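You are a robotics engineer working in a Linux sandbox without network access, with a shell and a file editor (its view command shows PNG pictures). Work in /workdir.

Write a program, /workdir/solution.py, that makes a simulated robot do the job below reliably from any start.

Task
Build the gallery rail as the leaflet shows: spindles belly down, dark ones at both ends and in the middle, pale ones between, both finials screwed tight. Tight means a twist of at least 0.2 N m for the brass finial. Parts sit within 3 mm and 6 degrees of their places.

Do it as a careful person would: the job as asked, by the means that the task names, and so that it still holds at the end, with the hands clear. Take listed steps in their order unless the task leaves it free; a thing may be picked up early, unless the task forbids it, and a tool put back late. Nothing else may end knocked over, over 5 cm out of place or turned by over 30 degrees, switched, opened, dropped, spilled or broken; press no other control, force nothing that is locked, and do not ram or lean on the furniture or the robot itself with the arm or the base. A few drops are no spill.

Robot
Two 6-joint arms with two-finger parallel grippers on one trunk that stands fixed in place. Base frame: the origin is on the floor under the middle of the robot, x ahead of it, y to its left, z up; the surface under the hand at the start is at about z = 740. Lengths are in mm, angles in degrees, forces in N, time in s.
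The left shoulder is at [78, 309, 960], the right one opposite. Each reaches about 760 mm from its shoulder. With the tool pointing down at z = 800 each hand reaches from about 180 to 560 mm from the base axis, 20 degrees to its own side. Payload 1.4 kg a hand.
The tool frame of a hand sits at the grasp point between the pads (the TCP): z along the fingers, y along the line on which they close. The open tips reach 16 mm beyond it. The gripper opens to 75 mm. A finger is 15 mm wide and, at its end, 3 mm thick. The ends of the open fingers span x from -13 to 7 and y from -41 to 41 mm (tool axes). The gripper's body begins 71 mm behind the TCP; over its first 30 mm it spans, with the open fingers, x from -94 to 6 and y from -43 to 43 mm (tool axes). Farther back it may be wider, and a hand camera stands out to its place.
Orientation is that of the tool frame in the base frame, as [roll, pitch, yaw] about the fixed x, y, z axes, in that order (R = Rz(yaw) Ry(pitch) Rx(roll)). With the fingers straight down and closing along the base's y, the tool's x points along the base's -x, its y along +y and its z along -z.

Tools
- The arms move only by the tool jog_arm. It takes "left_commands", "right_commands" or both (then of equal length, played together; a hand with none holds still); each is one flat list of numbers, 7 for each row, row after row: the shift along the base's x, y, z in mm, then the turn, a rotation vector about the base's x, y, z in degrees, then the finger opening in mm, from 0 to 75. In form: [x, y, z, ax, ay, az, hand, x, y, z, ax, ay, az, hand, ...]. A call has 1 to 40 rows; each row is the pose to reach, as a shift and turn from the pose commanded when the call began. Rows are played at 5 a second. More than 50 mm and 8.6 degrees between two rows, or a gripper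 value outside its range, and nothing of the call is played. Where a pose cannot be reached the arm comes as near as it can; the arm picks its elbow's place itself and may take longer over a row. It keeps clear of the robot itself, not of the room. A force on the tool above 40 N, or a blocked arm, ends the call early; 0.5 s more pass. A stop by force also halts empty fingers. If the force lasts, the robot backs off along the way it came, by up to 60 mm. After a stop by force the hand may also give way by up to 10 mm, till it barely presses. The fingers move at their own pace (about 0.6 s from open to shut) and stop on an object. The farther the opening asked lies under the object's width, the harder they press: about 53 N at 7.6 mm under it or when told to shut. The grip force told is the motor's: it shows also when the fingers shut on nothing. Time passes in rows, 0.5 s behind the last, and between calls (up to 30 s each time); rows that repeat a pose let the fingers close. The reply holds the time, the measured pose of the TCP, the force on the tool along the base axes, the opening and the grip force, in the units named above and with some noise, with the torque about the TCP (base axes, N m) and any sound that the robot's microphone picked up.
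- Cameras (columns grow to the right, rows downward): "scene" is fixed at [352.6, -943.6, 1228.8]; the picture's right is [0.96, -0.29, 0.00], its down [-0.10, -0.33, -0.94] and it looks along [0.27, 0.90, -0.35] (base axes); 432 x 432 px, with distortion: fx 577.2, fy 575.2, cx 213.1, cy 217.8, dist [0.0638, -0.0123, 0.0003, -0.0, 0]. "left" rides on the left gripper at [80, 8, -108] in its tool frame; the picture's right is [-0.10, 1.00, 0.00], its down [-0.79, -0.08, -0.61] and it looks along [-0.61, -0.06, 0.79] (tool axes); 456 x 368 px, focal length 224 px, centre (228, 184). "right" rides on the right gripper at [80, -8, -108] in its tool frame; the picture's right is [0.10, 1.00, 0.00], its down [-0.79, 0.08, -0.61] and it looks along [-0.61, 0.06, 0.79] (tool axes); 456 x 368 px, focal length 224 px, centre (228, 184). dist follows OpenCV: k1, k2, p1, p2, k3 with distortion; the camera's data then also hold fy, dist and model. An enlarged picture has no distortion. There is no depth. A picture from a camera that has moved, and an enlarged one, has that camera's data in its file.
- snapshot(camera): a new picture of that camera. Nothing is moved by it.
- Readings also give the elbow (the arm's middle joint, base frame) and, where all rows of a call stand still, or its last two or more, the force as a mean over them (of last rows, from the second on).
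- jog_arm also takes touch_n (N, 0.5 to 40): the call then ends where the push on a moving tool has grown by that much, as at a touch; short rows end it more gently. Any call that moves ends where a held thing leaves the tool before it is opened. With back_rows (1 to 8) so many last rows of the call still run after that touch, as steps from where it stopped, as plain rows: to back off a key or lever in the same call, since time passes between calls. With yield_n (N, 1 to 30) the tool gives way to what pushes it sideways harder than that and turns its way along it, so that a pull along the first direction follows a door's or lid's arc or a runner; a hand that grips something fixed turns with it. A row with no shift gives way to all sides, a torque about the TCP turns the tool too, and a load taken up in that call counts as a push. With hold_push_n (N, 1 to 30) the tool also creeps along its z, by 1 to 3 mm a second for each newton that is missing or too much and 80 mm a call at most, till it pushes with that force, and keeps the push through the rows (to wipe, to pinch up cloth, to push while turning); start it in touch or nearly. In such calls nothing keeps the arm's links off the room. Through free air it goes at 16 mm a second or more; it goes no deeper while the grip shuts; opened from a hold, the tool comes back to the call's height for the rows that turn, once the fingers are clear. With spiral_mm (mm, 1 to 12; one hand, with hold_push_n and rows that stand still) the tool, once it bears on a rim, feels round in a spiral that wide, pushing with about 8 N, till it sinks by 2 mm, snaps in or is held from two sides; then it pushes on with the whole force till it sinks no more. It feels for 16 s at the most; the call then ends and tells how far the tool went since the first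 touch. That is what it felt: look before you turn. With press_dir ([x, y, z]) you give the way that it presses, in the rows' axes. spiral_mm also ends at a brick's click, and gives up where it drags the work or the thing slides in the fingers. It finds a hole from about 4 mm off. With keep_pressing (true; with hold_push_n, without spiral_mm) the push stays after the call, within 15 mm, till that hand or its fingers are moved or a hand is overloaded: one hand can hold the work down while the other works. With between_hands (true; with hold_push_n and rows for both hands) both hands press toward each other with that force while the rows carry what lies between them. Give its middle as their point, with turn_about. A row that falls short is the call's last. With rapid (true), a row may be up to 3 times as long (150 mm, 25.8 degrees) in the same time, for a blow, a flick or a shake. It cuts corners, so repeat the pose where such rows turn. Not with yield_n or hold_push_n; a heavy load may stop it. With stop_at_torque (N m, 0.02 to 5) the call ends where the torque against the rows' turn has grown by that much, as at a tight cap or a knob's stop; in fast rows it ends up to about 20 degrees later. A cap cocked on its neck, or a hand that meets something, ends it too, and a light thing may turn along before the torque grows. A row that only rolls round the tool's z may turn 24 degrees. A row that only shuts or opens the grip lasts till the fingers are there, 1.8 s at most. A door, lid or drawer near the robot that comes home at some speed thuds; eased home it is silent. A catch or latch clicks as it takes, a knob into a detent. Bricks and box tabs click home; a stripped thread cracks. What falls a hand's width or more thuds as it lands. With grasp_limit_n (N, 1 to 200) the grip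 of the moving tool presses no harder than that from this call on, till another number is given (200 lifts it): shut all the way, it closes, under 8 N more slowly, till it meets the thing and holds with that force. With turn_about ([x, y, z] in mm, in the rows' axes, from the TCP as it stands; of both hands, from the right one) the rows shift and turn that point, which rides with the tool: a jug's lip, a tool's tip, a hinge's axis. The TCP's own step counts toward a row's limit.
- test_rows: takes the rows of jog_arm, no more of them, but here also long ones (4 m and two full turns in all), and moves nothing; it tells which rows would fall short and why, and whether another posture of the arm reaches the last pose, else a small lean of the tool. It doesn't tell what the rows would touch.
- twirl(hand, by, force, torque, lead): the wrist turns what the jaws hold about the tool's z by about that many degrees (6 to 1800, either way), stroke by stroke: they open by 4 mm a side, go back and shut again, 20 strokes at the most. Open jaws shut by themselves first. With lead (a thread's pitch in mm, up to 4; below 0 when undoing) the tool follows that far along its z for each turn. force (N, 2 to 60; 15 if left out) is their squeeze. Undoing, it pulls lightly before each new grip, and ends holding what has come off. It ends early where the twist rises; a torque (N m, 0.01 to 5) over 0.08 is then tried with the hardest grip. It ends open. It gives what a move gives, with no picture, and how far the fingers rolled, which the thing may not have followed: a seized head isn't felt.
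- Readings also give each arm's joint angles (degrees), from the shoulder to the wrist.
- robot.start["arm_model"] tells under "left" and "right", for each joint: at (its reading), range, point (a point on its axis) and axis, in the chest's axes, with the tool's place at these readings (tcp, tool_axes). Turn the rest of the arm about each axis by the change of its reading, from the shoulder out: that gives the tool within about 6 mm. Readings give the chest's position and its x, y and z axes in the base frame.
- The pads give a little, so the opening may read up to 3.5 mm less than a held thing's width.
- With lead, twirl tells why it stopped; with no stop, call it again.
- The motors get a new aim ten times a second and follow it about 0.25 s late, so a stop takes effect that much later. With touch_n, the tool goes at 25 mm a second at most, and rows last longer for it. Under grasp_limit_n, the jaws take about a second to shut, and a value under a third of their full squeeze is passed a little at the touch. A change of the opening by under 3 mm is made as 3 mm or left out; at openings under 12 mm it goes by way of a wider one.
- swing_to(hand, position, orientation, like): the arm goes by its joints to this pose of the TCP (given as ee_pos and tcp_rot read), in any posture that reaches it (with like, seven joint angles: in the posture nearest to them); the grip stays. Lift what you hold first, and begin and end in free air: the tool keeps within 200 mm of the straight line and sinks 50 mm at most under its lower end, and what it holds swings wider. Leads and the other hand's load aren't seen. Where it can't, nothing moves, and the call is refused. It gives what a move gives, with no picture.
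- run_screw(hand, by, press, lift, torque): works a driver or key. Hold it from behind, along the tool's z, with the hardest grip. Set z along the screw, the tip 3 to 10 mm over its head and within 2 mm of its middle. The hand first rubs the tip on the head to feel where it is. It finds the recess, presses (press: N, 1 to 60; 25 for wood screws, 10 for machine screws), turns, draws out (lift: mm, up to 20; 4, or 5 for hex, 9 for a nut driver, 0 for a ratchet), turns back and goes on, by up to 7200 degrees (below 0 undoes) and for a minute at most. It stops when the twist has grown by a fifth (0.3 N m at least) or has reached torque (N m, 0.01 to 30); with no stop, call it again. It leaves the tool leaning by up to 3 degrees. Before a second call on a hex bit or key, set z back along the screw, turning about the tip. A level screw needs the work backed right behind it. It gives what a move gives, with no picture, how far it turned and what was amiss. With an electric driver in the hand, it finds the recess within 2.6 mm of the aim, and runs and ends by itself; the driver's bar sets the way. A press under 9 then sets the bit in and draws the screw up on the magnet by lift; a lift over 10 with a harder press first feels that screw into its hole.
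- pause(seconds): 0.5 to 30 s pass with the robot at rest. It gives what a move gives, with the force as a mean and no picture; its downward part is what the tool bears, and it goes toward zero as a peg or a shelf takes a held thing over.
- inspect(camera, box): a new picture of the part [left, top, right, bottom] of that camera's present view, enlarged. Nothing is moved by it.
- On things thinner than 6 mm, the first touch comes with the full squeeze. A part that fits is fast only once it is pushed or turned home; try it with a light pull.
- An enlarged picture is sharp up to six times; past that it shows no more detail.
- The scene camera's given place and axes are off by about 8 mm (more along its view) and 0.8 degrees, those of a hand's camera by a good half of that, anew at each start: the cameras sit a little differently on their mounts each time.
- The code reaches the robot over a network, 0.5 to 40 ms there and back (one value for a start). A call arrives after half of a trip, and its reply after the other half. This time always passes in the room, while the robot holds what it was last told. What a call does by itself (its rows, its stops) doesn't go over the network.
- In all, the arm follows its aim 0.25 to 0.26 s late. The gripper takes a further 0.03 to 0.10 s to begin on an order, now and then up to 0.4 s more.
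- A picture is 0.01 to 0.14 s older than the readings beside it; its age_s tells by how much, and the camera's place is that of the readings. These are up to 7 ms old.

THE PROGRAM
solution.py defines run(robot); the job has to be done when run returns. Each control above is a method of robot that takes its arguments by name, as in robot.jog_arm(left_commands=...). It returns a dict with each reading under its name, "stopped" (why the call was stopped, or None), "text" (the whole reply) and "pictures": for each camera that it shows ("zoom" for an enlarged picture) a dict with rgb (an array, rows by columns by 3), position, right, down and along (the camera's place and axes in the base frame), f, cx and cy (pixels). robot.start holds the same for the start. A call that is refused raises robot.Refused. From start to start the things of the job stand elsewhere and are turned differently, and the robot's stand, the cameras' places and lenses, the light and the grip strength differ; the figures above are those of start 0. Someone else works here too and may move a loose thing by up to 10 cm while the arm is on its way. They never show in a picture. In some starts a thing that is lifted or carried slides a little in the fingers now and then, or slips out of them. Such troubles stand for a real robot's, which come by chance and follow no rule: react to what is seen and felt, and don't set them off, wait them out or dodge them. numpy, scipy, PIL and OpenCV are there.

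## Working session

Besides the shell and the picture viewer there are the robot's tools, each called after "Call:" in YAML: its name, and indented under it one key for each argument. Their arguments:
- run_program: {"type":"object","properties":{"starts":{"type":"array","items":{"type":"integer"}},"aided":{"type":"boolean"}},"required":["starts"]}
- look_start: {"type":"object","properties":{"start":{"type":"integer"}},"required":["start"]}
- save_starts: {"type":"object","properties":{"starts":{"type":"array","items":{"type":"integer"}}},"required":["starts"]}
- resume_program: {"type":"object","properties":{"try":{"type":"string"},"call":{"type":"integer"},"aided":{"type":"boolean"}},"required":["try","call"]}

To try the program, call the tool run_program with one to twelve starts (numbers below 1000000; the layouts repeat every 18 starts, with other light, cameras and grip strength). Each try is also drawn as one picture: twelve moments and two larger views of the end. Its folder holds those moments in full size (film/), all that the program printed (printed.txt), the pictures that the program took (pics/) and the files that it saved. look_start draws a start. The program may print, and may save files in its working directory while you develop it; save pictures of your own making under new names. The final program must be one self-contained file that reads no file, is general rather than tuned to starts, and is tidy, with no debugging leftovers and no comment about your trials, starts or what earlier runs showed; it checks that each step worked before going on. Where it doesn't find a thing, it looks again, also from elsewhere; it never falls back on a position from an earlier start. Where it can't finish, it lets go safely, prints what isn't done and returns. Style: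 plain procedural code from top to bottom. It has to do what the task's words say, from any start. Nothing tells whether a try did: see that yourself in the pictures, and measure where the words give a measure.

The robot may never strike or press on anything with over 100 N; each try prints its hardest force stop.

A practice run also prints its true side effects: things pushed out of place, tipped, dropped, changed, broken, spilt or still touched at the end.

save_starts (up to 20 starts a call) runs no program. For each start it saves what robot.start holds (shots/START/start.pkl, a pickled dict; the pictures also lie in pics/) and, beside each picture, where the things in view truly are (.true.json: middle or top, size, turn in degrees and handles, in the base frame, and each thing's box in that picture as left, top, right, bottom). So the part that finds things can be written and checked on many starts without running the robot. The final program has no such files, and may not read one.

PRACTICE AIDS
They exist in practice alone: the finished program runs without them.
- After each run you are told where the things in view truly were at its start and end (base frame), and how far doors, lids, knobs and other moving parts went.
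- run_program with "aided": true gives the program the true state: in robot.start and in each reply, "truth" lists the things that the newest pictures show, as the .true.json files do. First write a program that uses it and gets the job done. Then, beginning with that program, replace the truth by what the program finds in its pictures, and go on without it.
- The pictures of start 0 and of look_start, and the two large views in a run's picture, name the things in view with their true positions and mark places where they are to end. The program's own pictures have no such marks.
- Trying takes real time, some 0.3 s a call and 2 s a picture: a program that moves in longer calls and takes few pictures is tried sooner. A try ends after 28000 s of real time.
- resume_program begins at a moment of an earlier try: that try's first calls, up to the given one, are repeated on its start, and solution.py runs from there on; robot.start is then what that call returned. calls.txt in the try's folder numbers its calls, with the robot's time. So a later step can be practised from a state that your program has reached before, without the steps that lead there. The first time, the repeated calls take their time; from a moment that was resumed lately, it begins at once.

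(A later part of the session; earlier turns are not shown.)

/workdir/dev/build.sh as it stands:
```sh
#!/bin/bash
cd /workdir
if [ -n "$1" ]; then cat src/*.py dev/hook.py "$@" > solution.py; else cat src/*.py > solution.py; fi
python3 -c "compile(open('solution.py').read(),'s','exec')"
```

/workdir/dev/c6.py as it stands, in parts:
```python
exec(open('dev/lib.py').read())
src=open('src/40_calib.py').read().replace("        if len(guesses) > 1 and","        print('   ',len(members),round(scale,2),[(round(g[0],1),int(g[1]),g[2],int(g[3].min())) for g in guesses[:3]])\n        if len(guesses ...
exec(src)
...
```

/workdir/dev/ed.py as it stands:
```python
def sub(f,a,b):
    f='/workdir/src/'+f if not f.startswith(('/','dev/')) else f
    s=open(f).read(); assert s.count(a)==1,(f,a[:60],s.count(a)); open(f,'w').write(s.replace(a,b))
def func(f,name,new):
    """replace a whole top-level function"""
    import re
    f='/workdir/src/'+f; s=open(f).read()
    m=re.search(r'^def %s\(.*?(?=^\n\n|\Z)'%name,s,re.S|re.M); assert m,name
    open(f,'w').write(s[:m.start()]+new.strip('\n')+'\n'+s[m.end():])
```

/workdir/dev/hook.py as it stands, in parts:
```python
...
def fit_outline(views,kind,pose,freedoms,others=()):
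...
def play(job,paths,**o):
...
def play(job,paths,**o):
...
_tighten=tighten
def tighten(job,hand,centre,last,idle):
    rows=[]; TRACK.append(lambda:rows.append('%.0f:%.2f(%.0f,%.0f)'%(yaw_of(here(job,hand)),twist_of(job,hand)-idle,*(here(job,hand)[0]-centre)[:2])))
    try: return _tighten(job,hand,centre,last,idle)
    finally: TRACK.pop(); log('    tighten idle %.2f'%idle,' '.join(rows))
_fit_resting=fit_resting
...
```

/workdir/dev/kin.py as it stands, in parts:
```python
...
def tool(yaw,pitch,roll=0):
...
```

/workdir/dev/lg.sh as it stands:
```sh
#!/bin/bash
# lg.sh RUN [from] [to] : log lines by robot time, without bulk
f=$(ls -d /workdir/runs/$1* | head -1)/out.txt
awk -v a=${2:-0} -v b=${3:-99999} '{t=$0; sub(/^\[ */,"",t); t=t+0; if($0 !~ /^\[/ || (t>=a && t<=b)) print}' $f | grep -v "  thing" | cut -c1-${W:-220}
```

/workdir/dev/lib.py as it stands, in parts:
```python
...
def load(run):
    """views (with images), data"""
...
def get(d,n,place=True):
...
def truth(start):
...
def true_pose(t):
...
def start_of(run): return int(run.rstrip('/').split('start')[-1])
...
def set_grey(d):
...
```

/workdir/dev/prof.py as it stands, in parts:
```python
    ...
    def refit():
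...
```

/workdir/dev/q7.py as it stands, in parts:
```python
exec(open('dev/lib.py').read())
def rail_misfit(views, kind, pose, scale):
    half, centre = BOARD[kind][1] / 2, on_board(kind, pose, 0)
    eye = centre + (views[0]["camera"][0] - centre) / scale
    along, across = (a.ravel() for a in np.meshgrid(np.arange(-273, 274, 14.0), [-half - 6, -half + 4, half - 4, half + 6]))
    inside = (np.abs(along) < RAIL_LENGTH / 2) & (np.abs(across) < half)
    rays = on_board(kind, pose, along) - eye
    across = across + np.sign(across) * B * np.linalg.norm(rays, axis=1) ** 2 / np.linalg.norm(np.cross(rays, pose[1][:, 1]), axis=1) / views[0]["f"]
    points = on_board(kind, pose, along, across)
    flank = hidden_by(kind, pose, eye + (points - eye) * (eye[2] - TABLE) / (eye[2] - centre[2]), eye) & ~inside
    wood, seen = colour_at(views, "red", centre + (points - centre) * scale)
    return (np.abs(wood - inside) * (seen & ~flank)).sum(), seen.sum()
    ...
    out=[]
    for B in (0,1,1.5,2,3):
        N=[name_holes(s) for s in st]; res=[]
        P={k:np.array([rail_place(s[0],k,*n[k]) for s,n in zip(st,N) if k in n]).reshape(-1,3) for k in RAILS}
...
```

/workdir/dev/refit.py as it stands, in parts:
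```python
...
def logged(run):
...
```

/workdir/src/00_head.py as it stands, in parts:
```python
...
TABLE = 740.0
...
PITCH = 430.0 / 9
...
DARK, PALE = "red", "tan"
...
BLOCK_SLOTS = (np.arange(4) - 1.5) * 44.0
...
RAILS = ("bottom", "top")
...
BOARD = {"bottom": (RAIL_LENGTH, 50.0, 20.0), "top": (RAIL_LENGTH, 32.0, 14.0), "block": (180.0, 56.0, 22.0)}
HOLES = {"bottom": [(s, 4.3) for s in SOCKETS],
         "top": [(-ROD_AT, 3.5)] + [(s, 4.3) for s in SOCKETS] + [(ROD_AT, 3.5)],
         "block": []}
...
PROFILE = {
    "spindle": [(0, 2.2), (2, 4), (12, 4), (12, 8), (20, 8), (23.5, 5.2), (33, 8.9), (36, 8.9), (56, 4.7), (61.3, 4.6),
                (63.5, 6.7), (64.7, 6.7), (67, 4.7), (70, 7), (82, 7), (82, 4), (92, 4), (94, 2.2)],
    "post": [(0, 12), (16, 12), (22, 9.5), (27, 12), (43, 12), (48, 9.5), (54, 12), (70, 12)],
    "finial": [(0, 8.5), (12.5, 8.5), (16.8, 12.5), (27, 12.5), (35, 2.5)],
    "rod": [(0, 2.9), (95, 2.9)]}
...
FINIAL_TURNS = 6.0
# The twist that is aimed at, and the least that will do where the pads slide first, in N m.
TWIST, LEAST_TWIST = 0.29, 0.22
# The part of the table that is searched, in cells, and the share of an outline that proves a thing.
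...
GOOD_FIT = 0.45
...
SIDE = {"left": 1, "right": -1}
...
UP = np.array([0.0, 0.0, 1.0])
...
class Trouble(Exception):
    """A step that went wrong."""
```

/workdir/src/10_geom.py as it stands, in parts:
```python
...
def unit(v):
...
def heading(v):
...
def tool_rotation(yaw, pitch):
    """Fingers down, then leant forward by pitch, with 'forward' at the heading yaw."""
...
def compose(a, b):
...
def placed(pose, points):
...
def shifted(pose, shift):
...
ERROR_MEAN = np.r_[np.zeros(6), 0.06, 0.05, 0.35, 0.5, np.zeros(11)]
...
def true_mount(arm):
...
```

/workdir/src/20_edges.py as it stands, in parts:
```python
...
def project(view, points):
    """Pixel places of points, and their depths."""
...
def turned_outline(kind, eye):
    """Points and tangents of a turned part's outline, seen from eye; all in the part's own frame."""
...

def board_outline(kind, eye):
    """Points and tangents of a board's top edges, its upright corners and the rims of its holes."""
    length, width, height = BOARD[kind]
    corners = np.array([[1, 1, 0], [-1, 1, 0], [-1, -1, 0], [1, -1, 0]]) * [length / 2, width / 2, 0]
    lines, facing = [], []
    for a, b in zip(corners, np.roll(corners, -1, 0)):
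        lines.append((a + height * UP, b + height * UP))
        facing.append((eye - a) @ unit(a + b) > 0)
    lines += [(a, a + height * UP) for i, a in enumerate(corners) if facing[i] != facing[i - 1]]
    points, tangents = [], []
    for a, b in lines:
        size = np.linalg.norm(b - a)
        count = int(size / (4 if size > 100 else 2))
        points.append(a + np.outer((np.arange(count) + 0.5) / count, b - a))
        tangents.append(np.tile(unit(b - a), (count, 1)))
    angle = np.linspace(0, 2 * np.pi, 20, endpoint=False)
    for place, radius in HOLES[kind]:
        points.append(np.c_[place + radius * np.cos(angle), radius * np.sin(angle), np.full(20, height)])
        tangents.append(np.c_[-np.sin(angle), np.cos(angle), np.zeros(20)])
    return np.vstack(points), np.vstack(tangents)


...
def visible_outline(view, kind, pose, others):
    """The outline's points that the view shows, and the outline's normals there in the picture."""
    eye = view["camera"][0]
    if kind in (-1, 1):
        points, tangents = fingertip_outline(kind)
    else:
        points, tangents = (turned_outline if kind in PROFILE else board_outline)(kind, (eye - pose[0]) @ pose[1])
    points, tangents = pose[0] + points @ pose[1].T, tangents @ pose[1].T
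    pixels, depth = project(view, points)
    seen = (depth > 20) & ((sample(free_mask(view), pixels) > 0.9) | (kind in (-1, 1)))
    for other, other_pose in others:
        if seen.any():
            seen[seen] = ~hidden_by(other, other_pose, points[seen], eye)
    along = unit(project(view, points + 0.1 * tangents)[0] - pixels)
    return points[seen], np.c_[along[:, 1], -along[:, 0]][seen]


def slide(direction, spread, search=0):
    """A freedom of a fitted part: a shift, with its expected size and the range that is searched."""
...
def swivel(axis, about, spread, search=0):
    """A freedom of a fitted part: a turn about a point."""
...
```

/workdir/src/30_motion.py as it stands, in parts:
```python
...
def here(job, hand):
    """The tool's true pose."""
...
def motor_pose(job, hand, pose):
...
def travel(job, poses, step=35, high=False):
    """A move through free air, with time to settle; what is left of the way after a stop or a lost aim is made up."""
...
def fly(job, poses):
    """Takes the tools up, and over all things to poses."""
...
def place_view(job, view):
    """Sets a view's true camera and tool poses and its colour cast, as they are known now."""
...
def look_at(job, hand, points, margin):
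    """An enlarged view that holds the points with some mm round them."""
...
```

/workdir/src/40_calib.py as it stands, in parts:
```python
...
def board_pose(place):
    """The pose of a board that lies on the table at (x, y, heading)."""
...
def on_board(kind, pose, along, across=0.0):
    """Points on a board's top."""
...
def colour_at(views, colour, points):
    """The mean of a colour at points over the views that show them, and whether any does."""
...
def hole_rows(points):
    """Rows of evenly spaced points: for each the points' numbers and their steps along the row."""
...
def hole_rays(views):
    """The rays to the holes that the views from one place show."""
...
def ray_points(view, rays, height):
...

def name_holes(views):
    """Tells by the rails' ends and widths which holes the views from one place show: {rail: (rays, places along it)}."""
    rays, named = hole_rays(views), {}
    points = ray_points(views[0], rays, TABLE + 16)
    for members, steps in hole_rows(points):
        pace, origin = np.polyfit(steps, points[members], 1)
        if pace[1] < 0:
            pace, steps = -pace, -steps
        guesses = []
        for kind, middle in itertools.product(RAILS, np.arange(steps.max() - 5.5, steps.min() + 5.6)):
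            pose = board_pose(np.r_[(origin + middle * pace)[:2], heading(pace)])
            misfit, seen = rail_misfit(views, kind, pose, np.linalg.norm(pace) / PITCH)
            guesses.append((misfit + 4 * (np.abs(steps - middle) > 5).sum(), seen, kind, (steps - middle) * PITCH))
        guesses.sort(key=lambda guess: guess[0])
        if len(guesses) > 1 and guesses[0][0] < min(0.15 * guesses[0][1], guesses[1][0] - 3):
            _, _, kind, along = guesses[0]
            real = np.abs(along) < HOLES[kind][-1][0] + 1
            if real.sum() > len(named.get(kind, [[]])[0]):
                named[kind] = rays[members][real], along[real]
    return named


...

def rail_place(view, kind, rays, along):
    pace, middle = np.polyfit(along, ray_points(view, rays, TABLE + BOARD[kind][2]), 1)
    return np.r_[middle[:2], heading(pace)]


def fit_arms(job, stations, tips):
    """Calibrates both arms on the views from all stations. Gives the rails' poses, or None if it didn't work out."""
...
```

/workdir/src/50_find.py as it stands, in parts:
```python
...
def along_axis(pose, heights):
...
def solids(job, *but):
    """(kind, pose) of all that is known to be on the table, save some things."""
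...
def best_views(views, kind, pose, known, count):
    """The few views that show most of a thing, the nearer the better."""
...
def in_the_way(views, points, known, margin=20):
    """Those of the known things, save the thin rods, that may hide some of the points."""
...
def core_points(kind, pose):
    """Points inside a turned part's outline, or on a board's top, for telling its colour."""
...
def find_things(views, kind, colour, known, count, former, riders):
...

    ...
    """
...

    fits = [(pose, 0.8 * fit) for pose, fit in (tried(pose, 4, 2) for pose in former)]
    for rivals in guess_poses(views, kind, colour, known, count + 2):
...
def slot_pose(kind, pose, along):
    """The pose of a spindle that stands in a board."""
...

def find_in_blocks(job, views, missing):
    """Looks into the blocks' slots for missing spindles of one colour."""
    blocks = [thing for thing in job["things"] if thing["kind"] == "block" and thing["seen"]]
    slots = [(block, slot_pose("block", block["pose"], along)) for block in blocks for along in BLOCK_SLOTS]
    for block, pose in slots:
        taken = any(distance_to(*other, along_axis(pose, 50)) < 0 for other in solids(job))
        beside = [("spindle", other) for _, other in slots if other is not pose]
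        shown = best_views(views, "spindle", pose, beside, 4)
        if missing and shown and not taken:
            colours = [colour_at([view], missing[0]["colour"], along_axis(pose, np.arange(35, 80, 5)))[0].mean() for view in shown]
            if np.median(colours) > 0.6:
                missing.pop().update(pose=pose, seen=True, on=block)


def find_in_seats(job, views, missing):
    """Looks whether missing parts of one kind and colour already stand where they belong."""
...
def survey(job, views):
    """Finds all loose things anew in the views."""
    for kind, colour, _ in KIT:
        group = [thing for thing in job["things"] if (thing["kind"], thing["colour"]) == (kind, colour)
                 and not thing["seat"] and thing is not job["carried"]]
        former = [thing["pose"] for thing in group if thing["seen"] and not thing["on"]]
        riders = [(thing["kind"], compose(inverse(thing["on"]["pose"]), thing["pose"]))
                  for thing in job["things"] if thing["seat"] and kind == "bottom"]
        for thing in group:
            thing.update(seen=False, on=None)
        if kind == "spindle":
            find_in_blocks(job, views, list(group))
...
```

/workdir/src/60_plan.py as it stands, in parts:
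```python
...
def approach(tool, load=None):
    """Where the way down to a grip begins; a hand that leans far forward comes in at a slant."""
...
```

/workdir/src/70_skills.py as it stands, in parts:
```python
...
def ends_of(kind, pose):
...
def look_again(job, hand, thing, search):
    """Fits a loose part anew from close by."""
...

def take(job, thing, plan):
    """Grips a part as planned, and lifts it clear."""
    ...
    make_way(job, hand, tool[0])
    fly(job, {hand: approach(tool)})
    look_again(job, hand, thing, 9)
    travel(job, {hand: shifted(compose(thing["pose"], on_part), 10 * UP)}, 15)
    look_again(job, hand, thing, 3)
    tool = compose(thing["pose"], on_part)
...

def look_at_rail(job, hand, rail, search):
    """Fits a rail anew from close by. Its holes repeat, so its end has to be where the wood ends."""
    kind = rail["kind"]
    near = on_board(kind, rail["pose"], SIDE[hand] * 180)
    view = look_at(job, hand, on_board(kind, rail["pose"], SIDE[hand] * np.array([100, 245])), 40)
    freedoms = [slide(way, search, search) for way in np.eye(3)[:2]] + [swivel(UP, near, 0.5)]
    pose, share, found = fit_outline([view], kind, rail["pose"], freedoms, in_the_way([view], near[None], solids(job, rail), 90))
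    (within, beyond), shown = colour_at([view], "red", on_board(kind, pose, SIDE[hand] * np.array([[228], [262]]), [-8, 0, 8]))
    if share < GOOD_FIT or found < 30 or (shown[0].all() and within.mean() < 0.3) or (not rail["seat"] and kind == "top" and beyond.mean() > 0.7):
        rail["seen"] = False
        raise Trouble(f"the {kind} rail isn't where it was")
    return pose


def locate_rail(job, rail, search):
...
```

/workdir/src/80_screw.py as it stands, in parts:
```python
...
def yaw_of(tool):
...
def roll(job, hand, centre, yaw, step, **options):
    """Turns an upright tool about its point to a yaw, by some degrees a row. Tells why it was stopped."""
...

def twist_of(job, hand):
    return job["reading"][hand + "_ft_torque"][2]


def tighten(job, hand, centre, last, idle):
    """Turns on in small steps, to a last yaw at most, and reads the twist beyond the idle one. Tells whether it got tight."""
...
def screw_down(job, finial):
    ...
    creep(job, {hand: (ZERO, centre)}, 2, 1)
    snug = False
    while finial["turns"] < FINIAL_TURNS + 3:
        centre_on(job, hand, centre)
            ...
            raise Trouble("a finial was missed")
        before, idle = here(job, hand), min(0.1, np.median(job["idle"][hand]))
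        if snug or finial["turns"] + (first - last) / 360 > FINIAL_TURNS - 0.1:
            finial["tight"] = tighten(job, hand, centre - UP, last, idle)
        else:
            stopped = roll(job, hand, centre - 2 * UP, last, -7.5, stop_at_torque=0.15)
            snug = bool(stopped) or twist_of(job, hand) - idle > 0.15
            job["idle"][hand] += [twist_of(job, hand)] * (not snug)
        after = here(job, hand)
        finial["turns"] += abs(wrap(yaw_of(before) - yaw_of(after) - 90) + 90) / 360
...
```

View /workdir/out/fits.png

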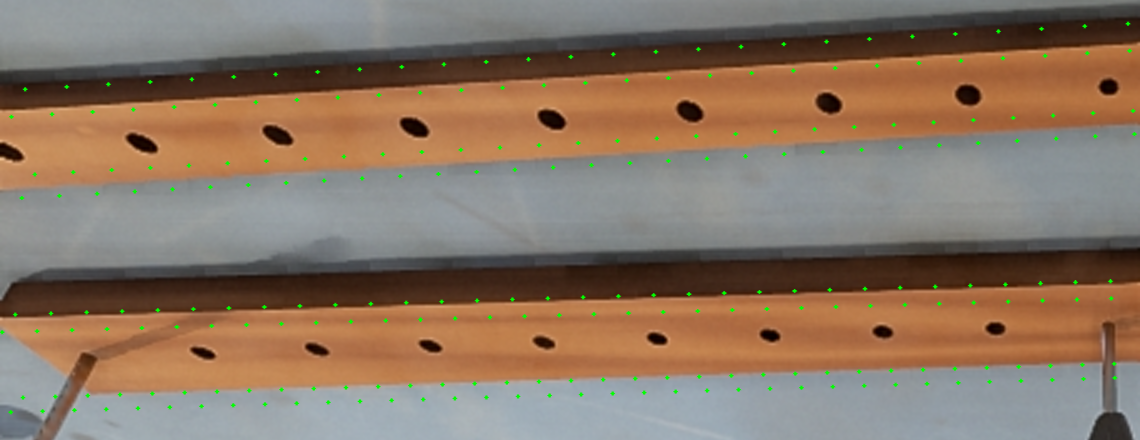

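```bash
cd /workdir && python3 - <<'E'
exec(open('dev/ed.py').read())
func('40_calib.py','name_holes','''
def name_holes(views):
    """Tells by the rails' ends and widths which holes the views from one place show: {rail: (rays, places along it)}."""
    rays, named = hole_rays(views), {}
    points = ray_points(views[0], rays, TABLE + BOARD["bottom"][2])
    for members, steps in hole_rows(points):
        pace = np.polyfit(steps, points[members], 1)[0]
        steps, guesses = steps * np.sign(pace[1]), []
        for kind, middle in itertools.product(RAILS, np.arange(steps.max() - 5.5, steps.min() + 5.6)):
            along = (steps - middle) * PITCH
            pose = board_pose(rail_place(views[0], kind, rays[members], along))
            misfit, seen = rail_misfit(views, kind, pose, np.linalg.norm(pace) / PITCH)
            guesses.append((misfit + 4 * (np.abs(steps - middle) > 5).sum(), seen, kind, along))
        guesses.sort(key=lambda guess: guess[0])
        if len(guesses) > 1 and guesses[0][0] < min(0.2 * guesses[0][1], guesses[1][0] - 3):
            _, _, kind, along = guesses[0]
            real = np.abs(along) < HOLES[kind][-1][0] + 1
            if real.sum() > len(named.get(kind, [[]])[0]):
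                named[kind] = rays[members][real], along[real]
    return named
''')
s=open('src/40_calib.py').read()
f='''def rail_place(view, kind, rays, along):
    pace, middle = np.polyfit(along, ray_points(view, rays, TABLE + BOARD[kind][2]), 1)
    return np.r_[middle[:2], heading(pace)]


'''
s=s.replace(f,'').replace('def rail_misfit(',f+'def rail_misfit(')
open('src/40_calib.py','w').write(s)
E
sed -i 's/for B in (0,1,1.5,2,3)/for B in (0,)/; /^def rail_misfit/,/^    return (np.abs(wood/d' dev/q7.py; python3 dev/q7.py
cat > dev/q8.py <<'E'
# slot scores in recorded rounds
exec(open('dev/lib.py').read())
for run,ck,n0,n in (('runs/035_start49',168,64,92),('runs/035_start49',689,154,182),('runs/035_start49',91,0,60),('runs/034_start4',963,160,188),('runs/034_start7',194,65,93)):
    d=load(run); set_grey(d); job=pickle.load(open(run+'/ck_%d.pkl'%ck,'rb')); job['arm']=d['arm']
    views=[get(d,k) for k in range(n0,n) if 440<d['views'][k]['f']<460]
    blocks=[t for t in job['things'] if t['kind']=='block']; print(run,ck,[(b['seen'],b['pose'][0]) for b in blocks])
    slots=[slot_pose('block',b['pose'],a) for b in blocks for a in BLOCK_SLOTS]
    fixed=[(t['kind'],t['pose']) for t in job['things'] if t['seen'] and t['kind']!='spindle']
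    for pose in slots:
        beside=[('spindle',o) for o in slots if o is not pose]
        shown=best_views(views,'spindle',pose,beside,4)
        col=[[round(float(colour_at([v],c,along_axis(pose,np.arange(35,80,5)))[0].mean()),1) for v in shown] for c in (DARK,PALE)]
        sh=[round(float(fit_outline([v],'spindle',pose,[slide(w,2,2) for w in np.eye(3)[:2]],in_the_way([v],core_points('spindle',pose),fixed+beside))[1]),2) for v in shown]
        print('  ',pose[0][:2].round(),col,sh,[v['n'] for v in shown])
E
python3 dev/q8.py
```

```text
runs/011_start18  9(0)/13(0)
runs/011_start19  10(0)/11(0)
runs/011_start20  12(0)/14(0)
runs/011_start21  12(0)/12(0)
runs/011_start24  9(0)/12(0)
runs/011_start26  9(0)/14(0)
runs/011_start27  12(1)/13(0)
runs/011_start28  9(2)/12(0)
runs/011_start29  10(0)/13(0)
runs/011_start30  10(1)/11(0)
runs/034_start4  9(0)/11(2)
runs/034_start7  11(4)/12(0)
runs/035_start36  9(0)/13(0)
runs/035_start38  14(1)/14(0)
runs/035_start42  9(0)/11(0)
runs/035_start49  10(1)/14(0)
runs/035_start49 168 [(True, array([ 589.14, -286.59,  740.  ])), (True, array([482.14, 320.94, 740.  ]))]
   [ 523. -283.] [[0.0, 0.0, 0.0, 0.0], [1.0, 1.0, 1.0, 0.9]] [0.8, 0.74, 0.79, 0.77] [86, 85, 88, 91]
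   [ 567. -285.] [[1.0, 1.0, 1.0, 0.9], [0.0, 0.0, 0.0, 0.0]] [0.77, 0.8, 0.81, 0.83] [86, 88, 85, 91]
   [ 611. -288.] [[0.0, 0.0, 0.0, 0.0], [1.0, 0.5, 1.0, 0.7]] [0.78, 0.8, 0.72, 0.76] [88, 91, 85, 86]
   [ 655. -290.] [[1.0, 1.0, 0.9, 0.2], [0.0, 0.0, 0.0, 0.0]] [0.83, 0.84, 0.87, 0.64] [88, 85, 91, 64]
   [547. 308.] [[0.0, 0.0, 0.0, 0.0], [1.0, 1.0, 1.0, 1.0]] [0.76, 0.8, 0.75, 0.79] [73, 75, 70, 76]
   [504. 317.] [[1.0, 1.0, 1.0, 1.0], [0.0, 0.0, 0.0, 0.0]] [0.77, 0.85, 0.78, 0.82] [73, 75, 70, 65]
   [461. 325.] [[0.0, 0.0, 0.0, 0.0], [1.0, 1.0, 1.0, 1.0]] [0.78, 0.77, 0.8, 0.77] [73, 70, 74, 77]
   [417. 334.] [[1.0, 1.0, 1.0, 1.0], [0.0, 0.0, 0.0, 0.0]] [0.83, 0.83, 0.86, 0.8] [70, 74, 65, 77]
runs/035_start49 689 [(True, array([479.92, 323.15, 740.  ])), (True, array([ 588.54, -287.04,  740.  ]))]
   [545. 310.] [[0.0, 0.0, 0.0, 0.0], [0.3, 0.3, 0.1, 0.1]] [0.07, 0.06, 0.07, 0.1] [163, 165, 155, 160]
   [501. 319.] [[0.0, 0.0, 0.0, 0.0], [1.0, 0.5, 0.2, 1.0]] [0.05, 0.07, 0.07, 0.11] [163, 165, 155, 160]
   [458. 327.] [[0.0, 0.0, 0.0, 0.0], [0.5, 1.0, 0.2, 0.4]] [0.08, 0.07, 0.04, 0.07] [165, 160, 167, 157]
   [415. 336.] [[0.0, 0.0, 0.0, 0.0], [1.0, 0.5, 0.2, 0.4]] [0.06, 0.14, 0.05, 0.05] [160, 164, 167, 157]
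   [ 523. -284.] [[0.4, 0.0, 0.0, 0.0], [0.6, 0.2, 0.4, 0.6]] [0.45, 0.14, 0.1, 0.19] [176, 178, 180, 168]
   [ 567. -286.] [[1.0, 1.0, 1.0, 0.7], [0.0, 0.0, 0.0, 0.0]] [0.85, 0.88, 0.81, 0.88] [178, 168, 175, 181]
   [ 611. -288.] [[0.0, 0.0, 0.0, 0.0], [1.0, 0.9, 1.0, 0.6]] [0.77, 0.68, 0.71, 0.77] [178, 168, 175, 181]
   [ 654. -290.] [[1.0, 1.0, 1.0, 0.6], [0.0, 0.0, 0.0, 0.0]] [0.83, 0.82, 0.84, 0.88] [178, 168, 175, 181]
runs/035_start49 91 [(True, array([ 589.16, -286.76,  740.  ])), (True, array([482.83, 321.62, 740.  ]))]
   [ 655. -290.] [[1.0, 1.0, 0.7, 0.7], [0.0, 0.0, 0.0, 0.0]] [0.85, 0.84, 0.83, 0.88] [42, 39, 56, 32]
   [ 611. -288.] [[0.0, 0.0, 0.0, 0.0], [1.0, 1.0, 0.9, 0.5]] [0.77, 0.72, 0.68, 0.79] [42, 39, 32, 45]
   [ 567. -286.] [[1.0, 1.0, 1.0, 1.0], [0.0, 0.0, 0.0, 0.0]] [0.85, 0.84, 0.86, 0.83] [42, 39, 32, 45]
   [ 523. -283.] [[0.0, 0.0, 0.0, 0.0], [1.0, 1.0, 1.0, 1.0]] [0.78, 0.8, 0.74, 0.73] [40, 42, 39, 32]
   [548. 308.] [[0.0, 0.0, 0.0, 0.0], [1.0, 1.0, 1.0, 1.0]] [0.79, 0.76, 0.81, 0.76] [13, 11, 14, 8]
   [504. 317.] [[1.0, 1.0, 1.0, 1.0], [0.0, 0.0, 0.0, 0.0]] [0.78, 0.86, 0.8, 0.84] [11, 13, 8, 3]
   [461. 326.] [[0.0, 0.0, 0.0, 0.0], [1.0, 1.0, 1.0, 1.0]] [0.79, 0.76, 0.68, 0.79] [11, 13, 8, 15]
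   [418. 335.] [[1.0, 1.0, 1.0, 1.0], [0.0, 0.0, 0.0, 0.0]] [0.88, 0.88, 0.81, 0.85] [12, 29, 8, 3]
runs/034_start4 963 [(np.True_, array([ 518.19, -404.21,  740.  ])), (np.True_, array([557.05, 203.03, 740.  ]))]
   [ 452. -404.] [[0.0, 0.0, 0.1, 0.0], [1.0, 0.4, 0.9, 0.2]] [0.08, 0.14, 0.26, 0.15] [184, 182, 181, 174]
   [ 496. -404.] [[0.0, 0.0, 0.0, 0.0], [1.0, 0.4, 0.0, 0.0]] [0.12, 0.1, 0.0, 0.21] [184, 182, 174, 186]
   [ 540. -404.] [[0.0, 0.0, 0.0, 0.0], [1.0, 0.4, 0.0, 1.0]] [0.1, 0.09, 0.06, 0.16] [184, 182, 174, 181]
   [ 584. -405.] [[0.0, 0.0, 0.0, 0.0], [0.1, 0.1, 0.0, 0.0]] [0.12, 0.08, 0.14, 0.19] [184, 182, 174, 187]
   [491. 198.] [[0.0, 0.0, 0.0, 0.0], [0.9, 1.0, 0.3, 0.3]] [0.09, 0.12, 0.02, 0.06] [172, 168, 166, 175]
   [535. 201.] [[0.0, 0.0, 0.0, 0.0], [0.9, 0.3, 0.3, 1.0]] [0.07, 0.09, 0.07, 0.18] [172, 166, 175, 161]
   [579. 205.] [[0.0, 0.0, 0.0, 0.0], [0.8, 0.3, 0.2, 0.7]] [0.1, 0.05, 0.07, 0.11] [172, 166, 175, 161]
   [623. 208.] [[0.0, 0.0, 0.0, 0.0], [0.1, 0.1, 0.1, 0.0]] [0.08, 0.07, 0.07, 0.09] [172, 166, 171, 175]
runs/034_start7 194 [(np.True_, array([604.7 , 257.94, 740.  ])), (np.True_, array([ 574.16, -353.86,  740.  ]))]
   [539. 252.] [[1.0, 1.0, 1.0, 1.0], [0.0, 0.0, 0.0, 0.0]] [0.66, 0.84, 0.83, 0.75] [74, 77, 71, 80]
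   [583. 256.] [[0.0, 0.0, 0.0, 0.0], [1.0, 1.0, 1.0, 1.0]] [0.77, 0.71, 0.75, 0.74] [77, 71, 76, 80]
   [627. 260.] [[1.0, 1.0, 1.0, 0.8], [0.0, 0.0, 0.0, 0.0]] [0.86, 0.86, 0.87, 0.85] [77, 76, 71, 80]
   [670. 264.] [[0.0, 0.0, 0.0, 0.0], [1.0, 1.0, 1.0, 0.2]] [0.79, 0.74, 0.71, 0.65] [77, 76, 71, 80]
   [ 640. -362.] [[1.0, 1.0, 1.0, 0.4], [0.0, 0.0, 0.0, 0.0]] [0.78, 0.69, 0.67, 0.82] [89, 87, 86, 92]
   [ 596. -356.] [[0.0, 0.0, 0.0, 0.0], [1.0, 0.9, 1.0, 0.6]] [0.75, 0.68, 0.62, 0.74] [89, 87, 86, 92]
   [ 552. -351.] [[1.0, 1.0, 1.0, 1.0], [0.0, 0.0, 0.0, 0.0]] [0.79, 0.77, 0.71, 0.7] [89, 87, 86, 79]
   [ 509. -346.] [[0.0, 0.0, 0.0, 0.0], [1.0, 1.0, 1.0, 1.0]] [0.78, 0.69, 0.69, 0.75] [89, 87, 86, 79]
```

```bash
cd /workdir && python3 - <<'E'
exec(open('dev/ed.py').read())
func('50_find.py','find_in_blocks','''
def find_in_blocks(job, views, missing):
    """Looks into the blocks' slots for missing spindles of one colour."""
    blocks = [thing for thing in job["things"] if thing["kind"] == "block" and thing["seen"]]
    slots = [(block, slot_pose("block", block["pose"], along)) for block in blocks for along in BLOCK_SLOTS]
    freedoms = [slide(way, 2, 3) for way in np.eye(3)[:2]]
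    for block, pose in slots:
        beside = [("block", block["pose"])] + [("spindle", other) for _, other in slots if other is not pose]
        shown = best_views(views, "spindle", pose, beside, 4) if missing else []
        colours = [colour_at([view], missing[0]["colour"], along_axis(pose, np.arange(35, 80, 5)))[0].mean() for view in shown]
        if shown and np.median(colours) > 0.5:
            others = in_the_way(shown, core_points("spindle", pose), beside)
            if np.median([fit_outline([view], "spindle", pose, freedoms, others)[1] for view in shown]) > GOOD_FIT:
                missing.pop().update(pose=pose, seen=True, on=block)
''')
sub('50_find.py','''    """Finds all loose things anew in the views."""
''','''    """Finds all loose things anew in the views."""
    for thing in job["things"]:
        if thing["on"] and not thing["seat"]:
            thing.update(seen=False, on=None)
''')
sub('50_find.py','''        former = [thing["pose"] for thing in group if thing["seen"] and not thing["on"]]''','''        former = [thing["pose"] for thing in group if thing["seen"]]''')
sub('50_find.py','''        for thing in group:
            thing.update(seen=False, on=None)
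''','''        for thing in group:
            thing["seen"] = False
''')
E
cat > dev/q7.py <<'E'
exec(open('dev/lib.py').read())
for run in sorted(glob.glob('runs/011_*'))+sorted(glob.glob('runs/03[45]*')):
    d=load(run)
    for a in d['arm'].values(): a['errors']=ERROR_MEAN.copy()
    set_grey(d)
    V=[n for n,v in enumerate(d['views'][:60]) if 440<v['f']<460]
    st=[[get(d,a),get(d,b)] for a,b in zip(V[::2],V[1::2])]
    job={'arm':d['arm']}; t0=time.time(); r=fit_arms(job,st,[])
    T={k:p for t in truth(start_of(run)) for k,p in [true_pose(t)] if k in RAILS}
    N=[name_holes([place_view(job,v) for v in s]) for s in st]
    bad=[(s[0]['n'],k) for s,n in zip(st,N) for k in n if np.linalg.norm(rail_place(s[0],k,*n[k])[:2]-r[k][0][:2])>10]
    print(run,[(r[k][0]-T[k][0])[:2].round(0) for k in RAILS],bad,'%.1fs'%(time.time()-t0))
E
python3 dev/q7.py; python3 dev/q5.py | grep -c MISSING
```

```text
runs/011_start18 [array([-10.,  -4.]), array([-9., -4.])] [(32, 'top')] 2.4s
runs/011_start19 [array([ 3., -3.]), array([ 3., -2.])] [(6, 'top')] 2.5s
runs/011_start20 [array([ 1., -1.]), array([ 0., -1.])] [] 2.4s
runs/011_start21 [array([-5., -1.]), array([-5., -1.])] [] 2.4s
runs/011_start24 [array([-8.,  2.]), array([-9.,  1.])] [] 2.2s
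runs/011_start26 [array([-9.,  4.]), array([-10.,   3.])] [] 2.2s
runs/011_start27 [array([-6.,  1.]), array([-6.,  1.])] [] 2.3s
runs/011_start28 [array([-18.,  -3.]), array([-18.,  -3.])] [] 2.2s
runs/011_start29 [array([4., 1.]), array([4., 0.])] [] 2.2s
runs/011_start30 [array([-6.,  1.]), array([-6.,  1.])] [(2, 'bottom')] 2.4s
runs/034_start4 [array([-13.,  -2.]), array([-13.,  -2.])] [] 2.2s
runs/034_start7 [array([16., -4.]), array([15., -4.])] [] 2.1s
runs/035_start36 [array([-10.,  -3.]), array([-9., -3.])] [(32, 'top'), (58, 'top')] 2.6s
runs/035_start38 [array([ 1., -0.]), array([ 1., -1.])] [] 2.5s
runs/035_start42 [array([-8.,  3.]), array([-8.,  2.])] [] 2.4s
runs/035_start49 [array([-8.,  7.]), array([-7.,  5.])] [] 2.6s
0
```

```bash
cd /workdir && grep "thing finial\|> take.*finial" runs/035_start36/out.txt | cut -c1-200; grep "> take.*\(finial\|post\)" runs/035_start{38,42,49}/out.txt | cut -c1-200; W=250 dev/lg.sh 035_start36 1740 1900 | grep -v fingers | head -40
```

```text
[  979 c910 v600]   thing finial brass (array([529.8, 364.4, 752.5]), 'LYING 33', 33)  
[  979 c910 v600]   thing finial brass (array([ 683.7, -364.2,  740. ]), 'up', 0)  
[ 1716 c1659 v698] > take ('left', 'finial', 'brass', '[549.1 376.9 759.5] yaw 33 pitch 15', '->', '[329.8 462.8 759.5] yaw 30 pitch 15', np.float64(2.5))
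[ 1767 c1685 v700] > take ('left', 'finial', 'brass', '[330.9 463.5 759. ] yaw 30 pitch -15', '->', '[424.8 216.4 873. ] yaw -15 pitch 75', np.float64(10.3))
[ 1854 c1760 v734]   thing finial brass (array([311.6, 448.1, 752.5]), 'LYING 29', 29) UNSEEN 
[ 1854 c1760 v734]   thing finial brass (array([ 672.8, -369.7,  752.5]), 'LYING 23', 23)  
[ 2192 c1985 v742] > take ('right', 'finial', 'brass', '[ 694.  -360.7  758.2] yaw 23 pitch 45', '->', '[ 329.8 -462.8  758.2] yaw -30 pitch 45', np.float64(23.7))
[ 2266 c2033 v771]   thing finial brass (array([426.8, 215.4, 844. ]), 'up', 90)  done
[ 2266 c2033 v771]   thing finial brass (array([ 682.3, -364.2,  740. ]), 'up', 0)  
[ 2266 c2033 v771] > take ('right', 'finial', 'brass', '[ 682.3 -364.2  763. ] yaw 15 pitch 43', '->', '[ 430.2 -214.6  873. ] yaw 15 pitch 43', np.float64(12.7))
runs/035_start38/out.txt:[  137 c113 v64] > take ('left', 'post', 'red', '[622.5  86.4 796. ] yaw -15 pitch 43', '->', '[430.  146.1 816. ] yaw -15 pitch 43', np.float64(7.0))
runs/035_start38/out.txt:[  205 c191 v72] > take ('right', 'post', 'red', '[ 737.7 -356.6  796. ] yaw -15 pitch 63', '->', '[ 430.7 -283.9  816. ] yaw -0 pitch 63', np.float64(14.5))
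runs/035_start38/out.txt:[  713 c741 v150] > take ('left', 'finial', 'brass', '[363.5 245.4 763. ] yaw 0 pitch 15', '->', '[430.  146.1 873. ] yaw -15 pitch 15', np.float64(1.1))
runs/035_start38/out.txt:[ 1012 c924 v160] > take ('right', 'finial', 'brass', '[ 357.8 -419.3  759. ] yaw 72 pitch -15', '->', '[ 424.4 -285.6  873. ] yaw 15 pitch 75', np.float64(15.9))
runs/035_start42/out.txt:[  137 c114 v64] > take ('left', 'post', 'red', '[304.5 290.9 796. ] yaw 0 pitch 15', '->', '[432.  215.9 816. ] yaw -15 pitch 15', np.float64(0.6))
runs/035_start42/out.txt:[  193 c179 v72] > take ('right', 'post', 'red', '[ 768.4 -255.7  796. ] yaw 0 pitch 63', '->', '[ 430.4 -214.1  816. ] yaw 15 pitch 63', np.float64(33.9))
runs/035_start42/out.txt:[  711 c757 v150] > take ('left', 'finial', 'brass', '[470.8 397.  759.5] yaw 48 pitch 15', '->', '[329.8 462.8 759.5] yaw 30 pitch 15', np.float64(1.6))
runs/035_start42/out.txt:[  763 c782 v152] > take ('left', 'finial', 'brass', '[329.4 462.5 758.9] yaw 30 pitch -20', '->', '[425.8 217.5 873. ] yaw -15 pitch 70', np.float64(10.6))
runs/035_start49/out.txt:[   95 c91 v60] > take ('left', 'post', 'red', '[294.  -75.3 796. ] yaw -60 pitch 15', '->', '[235.   0. 796.] yaw -60 pitch 15', np.float64(0.5))
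runs/035_start49/out.txt:[  142 c118 v62] > take ('left', 'finial', 'brass', '[344.2 298.8 757.4] yaw -48 pitch -40', '->', '[320.7 457.5 763. ] yaw 30 pitch 50', np.float64(32.5))
runs/035_start49/out.txt:[  243 c191 v96] > take ('left', 'post', 'red', '[534.5 442.3 796. ] yaw 15 pitch 15', '->', '[431.1 245.4 816. ] yaw -15 pitch 15', np.float64(1.5))
runs/035_start49/out.txt:[  306 c265 v104] > take ('right', 'post', 'red', '[234.5   3.5 796. ] yaw 60 pitch 15', '->', '[ 430.5 -184.6  816. ] yaw 30 pitch 15', np.float64(1.3))
[ 1741 c1663 v700]     fit fit_resting finial v699 share 0.66 n 96 moved [ 0.86 -0.37  0.  ] turn [-0.    0.    0.87]
[ 1741 c1663 v700]     resting look_again finial brass fit 0.73
[ 1744 c1667 v700]     creep 2 True 5 -0.2,-2.3,14.2 -0.8,-1.5,7.4 -0.7,-0.2,4.9 -1.0,-0.3,2.1 -1.0,-0.4,1.3 lag 1.8
[ 1747 c1671 v700]     ease_up -0.4,-0.3,1.2 -2.0,0.3,0.8 -0.6,0.5,4.8
[ 1761 c1681 v700]     creep 1.5 True 7 -1.3,-0.5,15.5 -1.4,-0.6,8.4 -1.6,-0.8,5.2 -0.8,-0.3,3.4 0.1,0.2,2.2 0.6,0.5,2.2 0.8,0.6,1.4 lag 1.0
[ 1767 c1685 v700] > take ('left', 'finial', 'brass', '[330.9 463.5 759. ] yaw 30 pitch -15', '->', '[424.8 216.4 873. ] yaw -15 pitch 75', np.float64(10.3))
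[ 1770 c1687 v701]     fit fit_resting finial v700 share 0.89 n 105 moved [-0.87 -3.89  0.  ] turn [ 0.   -0.    0.39]
[ 1770 c1687 v701]     resting look_again finial brass fit 0.85
[ 1773 c1689 v702]     fit fit_resting finial v701 share 0.72 n 94 moved [ 1.48 -0.01  0.  ] turn [-0.    0.   -0.96]
[ 1773 c1689 v702]     resting look_again finial brass fit 0.75
[ 1779 c1697 v702]     creep 2 True 9 -3.1,1.6,12.6 -2.3,-0.5,6.0 0.0,0.8,6.4 0.5,0.9,5.7 0.5,0.6,5.2 0.5,0.6,4.2 0.4,0.2,2.9 0.0,-0.4,2.1 -0.0,-0.8,0.2 lag 2.7
[ 1782 c1701 v702]     ease_up -0.1,-0.1,0.4 -0.7,-0.4,1.8 -0.0,-0.3,5.1
[ 1791 c1706 v704]     fit sight top v702 share 0.97 n 108 moved [-2.03 -5.9   0.34] turn [ 0.  0. -0.]
[ 1791 c1706 v704]     fit sight top v703 share 0.61 n 62 moved [-2.35  2.31  2.48] turn [0.   0.   0.02]
[ 1791 c1706 v704]     fit fit_load finial v702 share 0.65 n 87 moved [-0.21  0.21 -0.07] turn [-0.91 -0.5   0.02]
[ 1794 c1711 v704]     creep 5 True 6 -1.7,8.6,15.1 -0.9,5.2,9.6 -1.5,2.7,6.3 -0.2,1.3,5.9 -0.6,0.1,5.5 -0.7,-0.2,4.8 lag -7.1
[ 1794 c1713 v706]     fit sight top v704 share 0.32 n 36 moved [-0.7  -1.69  1.44] turn [0.   0.   0.01]
[ 1794 c1713 v706] TROUBLE the place for a finial can't be made out @ sight < set_in < fit_part < build < run < run
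[ 1854 c1760 v734]     resting find_in_seats finial brass fit 0.00
[ 1854 c1760 v734]     resting find_in_seats finial brass fit 0.00
[ 1854 c1760 v734] CHECKPOINT round 1760
[ 1864 c1764 v736]     fit sight top v734 share 0.96 n 110 moved [-0.23 -0.57  0.48] turn [0. 0. 0.]
[ 1864 c1764 v736]     fit sight top v735 share 0.69 n 72 moved [-2.37  2.22  2.28] turn [0.   0.   0.04]
[ 1864 c1764 v736]     fit fit_load finial v734 share 0.67 n 91 moved [-0.66 -0.08 -0.03] turn [-0.15  1.24  0.01]
[ 1868 c1769 v736]     creep 5 True 6 -4.3,2.9,14.4 -3.8,1.0,6.3 -0.2,-0.4,8.9 -0.4,-0.8,7.3 -0.5,-0.8,6.6 0.1,-0.8,4.4 lag -7.0
[ 1868 c1771 v738]     fit sight top v736 share 0.38 n 43 moved [0.75 2.87 1.43] turn [0.   0.   0.01]
[ 1868 c1771 v738]     fit sight top v737 share 0.83 n 83 moved [-2.39  1.1   0.24] turn [0.   0.   0.06]
[ 1868 c1771 v738]     fit fit_load finial v736 share 0.85 n 112 moved [-0.15  0.03 -0.13] turn [-0.25 -0.53  0.  ]
[ 1898 c1809 v738]     creep -2.5 True 40 -1.0,-4.2,3.3 -0.7,-2.5,3.2 0.0,-0.3,3.5 -0.0,0.4,2.7 0.2,0.6,2.4 0.7,0.1,1.0 0.7,0.1,1.0 0.5,0.0,1.1 0.0,-0.0,1.0 0.1,-0.2,-0.7 0.5,-0.3,-1.4 0.8,-0.3,-1.4 0.5,0.3,-1.3 1.0,-0.1,-1.6 0.6,-0.1,-1.4 0.4,-0.1,-
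[ 1898 c1809 v738]     creep 1.5 True 1 -0.8,1.3,-2.2 lag 6.2
```

```bash
cd /workdir && python3 - <<'E'
exec(open('dev/ed.py').read())
sub('50_find.py','''    fits = [(pose, 0.8 * fit) for pose, fit in''','''    # A board that has slid lengthwise still fits its former pose fairly well.
    fits = [(pose, fit * (0.8 if kind in BOARD else 1.1)) for pose, fit in''')
func('20_edges.py','board_outline','''
def board_outline(kind, eye, raised):
    """Points and tangents of a board's top edges, its upright corners, the rims of its holes and, if raised, its lower edges."""
    length, width, height = BOARD[kind]
    corners = np.array([[1, 1, 0], [-1, 1, 0], [-1, -1, 0], [1, -1, 0]]) * [length / 2, width / 2, 0]
    lines, facing = [], []
    for a, b in zip(corners, np.roll(corners, -1, 0)):
        facing.append((eye - a) @ unit(a + b) > 0)
        lines += [(a + height * UP, b + height * UP)] * bool(facing[-1] or eye[2] > height + 15)
        lines += [(a, b)] * bool(facing[-1] and raised)
    lines += [(a, a + height * UP) for i, a in enumerate(corners) if facing[i] != facing[i - 1]]
    points, tangents = [], []
    for a, b in lines:
        size = np.linalg.norm(b - a)
        count = int(size / (4 if size > 100 else 2 if size > 20 else 1))
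        points.append(a + np.outer((np.arange(count) + 0.5) / count, b - a))
        tangents.append(np.tile(unit(b - a), (count, 1)))
    angle = np.linspace(0, 2 * np.pi, 20, endpoint=False)
    for place, radius in HOLES[kind]:
        if unit(eye - [place, 0, height])[2] > 0.2:
            points.append(np.c_[place + radius * np.cos(angle), radius * np.sin(angle), np.full(20, height)])
            tangents.append(np.c_[-np.sin(angle), np.cos(angle), np.zeros(20)])
    return np.vstack(points), np.vstack(tangents)
''')
sub('20_edges.py','''    else:
        points, tangents = (turned_outline if kind in PROFILE else board_outline)(kind, (eye - pose[0]) @ pose[1])
''','''    elif kind in PROFILE:
        points, tangents = turned_outline(kind, (eye - pose[0]) @ pose[1])
    else:
        points, tangents = board_outline(kind, (eye - pose[0]) @ pose[1], pose[0][2] > TABLE + 30)
''')
func('70_skills.py','look_at_rail','''
def look_at_rail(job, hand, rail, search):
    """Fits a rail anew from close by. Its holes repeat, so the end of one that lies bare has to be where the wood ends."""
    kind = rail["kind"]
    near = on_board(kind, rail["pose"], SIDE[hand] * 180)
    view = look_at(job, hand, on_board(kind, rail["pose"], SIDE[hand] * np.array([100, 245])), 40)
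    freedoms = [slide(way, search, search) for way in np.eye(3)[:2]] + [swivel(UP, near, 0.5)]
    pose, share, found = fit_outline([view], kind, rail["pose"], freedoms, in_the_way([view], near[None], solids(job, rail), 90))
    (within, beyond), shown = colour_at([view], "red", on_board(kind, pose, SIDE[hand] * np.array([[228], [262]]), [-8, 0, 8]))
    off_end = (shown[0].all() and within.mean() < 0.3) or (kind == "top" and beyond.mean() > 0.7)
    if share < GOOD_FIT or found < 30 or (off_end and not rail["seat"]):
        raise Trouble(f"the {kind} rail isn't where it was")
    return pose
''')
sub('70_skills.py','''def take(job, thing, plan):''','''def first_sight(job, hand, thing, tool):
    """The highest pose on the way down to a grip from which the hand's camera sees the whole part."""
    arm, top = job["arm"][hand], approach(tool)
    for share in np.linspace(1, 0.3, 8):
        pose = shifted(tool, share * (top[0] - tool[0]))
        if project(dict(arm, camera=compose(pose, true_mount(arm))), ends_of(thing["kind"], thing["pose"]))[0][:, 1].min() > 25:
            break
    return pose


def take(job, thing, plan):''')
sub('70_skills.py','''    fly(job, {hand: approach(tool)})
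    look_again(job, hand, thing, 9)
''','''    fly(job, {hand: approach(tool)})
    travel(job, {hand: first_sight(job, hand, thing, tool)}, 15)
    look_again(job, hand, thing, 9)
''')
sub('00_head.py','TWIST, LEAST_TWIST = 0.29, 0.22','TWIST, LEAST_TWIST = 0.32, 0.22')
func('80_screw.py','tighten','''
def tighten(job, hand, centre, last, twists):
    """Turns on in small steps, to a last yaw at most, and adds each step's twist to a list. Tells whether it got tight."""
    for yaw in np.arange(yaw_of(here(job, hand)) - 5, last, -5):
        if play(job, {hand: [motor_pose(job, hand, (centre, tool_rotation(yaw, 0)))] * 2}):
            raise Trouble("the turning of a finial was stopped")
        twists.append(twist_of(job, hand))
        if np.mean(twists[-3:]) > TWIST or np.sum(np.greater(twists, LEAST_TWIST + 0.02)) > 20:
            return True
    return False
''')
func('80_screw.py','twist_of','''
def twist_of(job, hand):
    """The torque against a clockwise turn, beyond what is read while a finial runs free."""
    return job["reading"][hand + "_ft_torque"][2] - min(0.12, np.median(job["idle"][hand]))
''')
sub('80_screw.py','''        before, idle = here(job, hand), min(0.1, np.median(job["idle"][hand]))
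        if snug or finial["turns"] + (first - last) / 360 > FINIAL_TURNS - 0.1:
            finial["tight"] = tighten(job, hand, centre - UP, last, idle)
        else:
            stopped = roll(job, hand, centre - 2 * UP, last, -7.5, stop_at_torque=0.15)
            snug = bool(stopped) or twist_of(job, hand) - idle > 0.15
            job["idle"][hand] += [twist_of(job, hand)] * (not snug)
''','''        before = here(job, hand)
        if snug:
            finial["tight"] = tighten(job, hand, centre - UP, last, twists)
        else:
            stopped = roll(job, hand, centre - 2 * UP, last, -7.5, stop_at_torque=0.15)
            snug = bool(stopped) or twist_of(job, hand) > 0.12
            job["idle"][hand] += [job["reading"][hand + "_ft_torque"][2]] * (not snug)
''')
sub('80_screw.py','''    snug = False
''','''    snug, twists = finial["turns"] > FINIAL_TURNS, [0.0, 0.0]
''')
sub('00_head.py','TWIST, LEAST_TWIST = 0.32, 0.22','TWIST, LEAST_TWIST = 0.32, 0.24')
sub('80_screw.py','LEAST_TWIST + 0.02','LEAST_TWIST')
sub('dev/hook.py','def tighten(job,hand,centre,last,idle):','def tighten(job,hand,centre,last,tw):')
sub('dev/hook.py','twist_of(job,hand)-idle,','twist_of(job,hand),')
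sub('dev/hook.py','_tighten(job,hand,centre,last,idle)','_tighten(job,hand,centre,last,tw)')
sub('dev/hook.py',"'    tighten idle %.2f'%idle,","'    tighten idle %.2f'%np.median(job['idle'][hand]),")
E
cat > dev/q9.py <<'E'
# refit all logged board fits with the present code
exec(open('dev/refit.py').read().split('def new_tensor')[0])
for run in sys.argv[1:]:
    run=glob.glob('runs/%s*'%run)[0]; d=load(run); set_grey(d)
    out={}
    for views,f in logged(run):
        if f['kind']=='top':
            pose,share,found=fit_outline(views,f['kind'],f['start'],f['freedoms'],f['others'])
            ref=np.array([np.clip((views[0]['tool'][0]-pose[0])@pose[1][:,0],-215,215),0,0])
            print(f['caller'],f['n'],'%.2f/%d -> %.2f/%d'%(f['share'],f['found'],share,found),(placed(pose,ref)-placed(f['pose'],ref)).round(1))
E
python3 dev/q9.py 035_start36 035_start38
```

```text
look_at_rail 692 1.00/164 -> 1.00/164 [0. 0. 0.]
look_at_rail 693 0.99/166 -> 0.99/166 [0. 0. 0.]
look_at_rail 694 0.99/243 -> 0.98/256 [ 0. -0.  0.]
look_at_rail 695 0.95/231 -> 0.95/244 [0.  0.2 0. ]
sight_end 696 0.96/90 -> 0.94/117 [ 0. -0. -0.]
sight_end 697 0.98/98 -> 0.98/128 [ 0. -0. -0.]
sight 702 0.97/108 -> 0.94/85 [2.2 6.4 0.1]
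sight 703 0.61/62 -> 0.65/79 [0.1 0.  0.1]
sight 704 0.32/36 -> 0.94/82 [ 0.6  1.8 -0.8]
sight 734 0.96/110 -> 0.97/90 [1.9 5.5 0.1]
sight 735 0.69/72 -> 0.73/93 [-0.2 -0.1  0. ]
sight 736 0.38/43 -> 0.97/86 [ 0.7  1.8 -0.8]
sight 737 0.83/83 -> 0.86/107 [-0.7 -0.1  0. ]
look_at_rail 740 0.70/163 -> 0.72/190 [-0.   0.1  0. ]
look_at_rail 741 0.98/111 -> 0.99/147 [ 0. -0.  0.]
sight 773 0.76/90 -> 0.81/133 [ 0. -0.  0.]
sight 774 0.86/89 -> 0.85/105 [-0.2  0.   0. ]
sight 775 0.75/86 -> 0.77/122 [0. 0. 0.]
sight 776 0.89/89 -> 0.89/109 [-0.1  0.   0. ]
look_at_rail 779 0.82/155 -> 0.82/180 [0. 0. 0.]
look_at_rail 780 0.78/140 -> 0.77/162 [-0.   0.3  0. ]
look_at_rail 144 0.99/169 -> 0.99/169 [0. 0. 0.]
look_at_rail 145 1.00/170 -> 1.00/170 [0. 0. 0.]
look_at_rail 146 0.98/243 -> 0.98/256 [ 0. -0.  0.]
look_at_rail 147 0.98/241 -> 0.98/254 [0. 0. 0.]
sight_end 148 0.97/91 -> 0.95/118 [-0.  -0.1 -0. ]
sight_end 149 0.97/93 -> 0.98/123 [ 0. -0.  0.]
sight 152 0.83/98 -> 0.85/141 [ 0. -0.  0.]
sight 153 0.77/78 -> 0.79/95 [-0.5 -0.   0. ]
sight 154 0.83/88 -> 0.87/132 [ 0. -0.  0.]
sight 155 0.80/79 -> 0.82/100 [-0.3 -0.   0. ]
look_at_rail 158 0.70/166 -> 0.71/189 [0.1 0.1 0. ]
look_at_rail 159 0.91/99 -> 0.87/125 [0. 0. 0.]
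sight 162 0.68/75 -> 0.82/70 [-0.  -0.   0.6]
sight 163 0.81/80 -> 0.81/95 [-0. -0.  0.]
sight 164 0.43/46 -> 0.66/55 [-0.  0. -0.]
sight 165 0.85/84 -> 0.86/103 [-0. -0.  0.]
look_at_rail 168 0.90/189 -> 0.90/192 [-0.  0.  0.]
look_at_rail 169 0.66/108 -> 0.68/132 [-0. -0.  0.]
```

```bash
cd /workdir && dev/build.sh dev/full.py; cat > dev/sum.sh <<'E'
#!/bin/bash
# sum.sh RUN : troubles and tightening per start
for r in /workdir/runs/$1*; do echo "== $(basename $r) $(tail -1 $r/out.txt | cut -c1-20)"; grep "TROUBLE\|Traceback\|TIGHT\|left the tool\|thud\|crack\|force" $r/out.txt | cut -c1-${W:-150} | head -${N:-8}; grep " tighten" $r/out.txt | awk '{printf "   tighten n=%d:",NF-7; for(i=NF-5;i<=NF;i++){s=$i; sub(/.*:/,"",s); sub(/\(.*/,"",s); printf " %s",s} print ""}'; done
E
chmod +x dev/sum.sh
```

```text
(no output)
```

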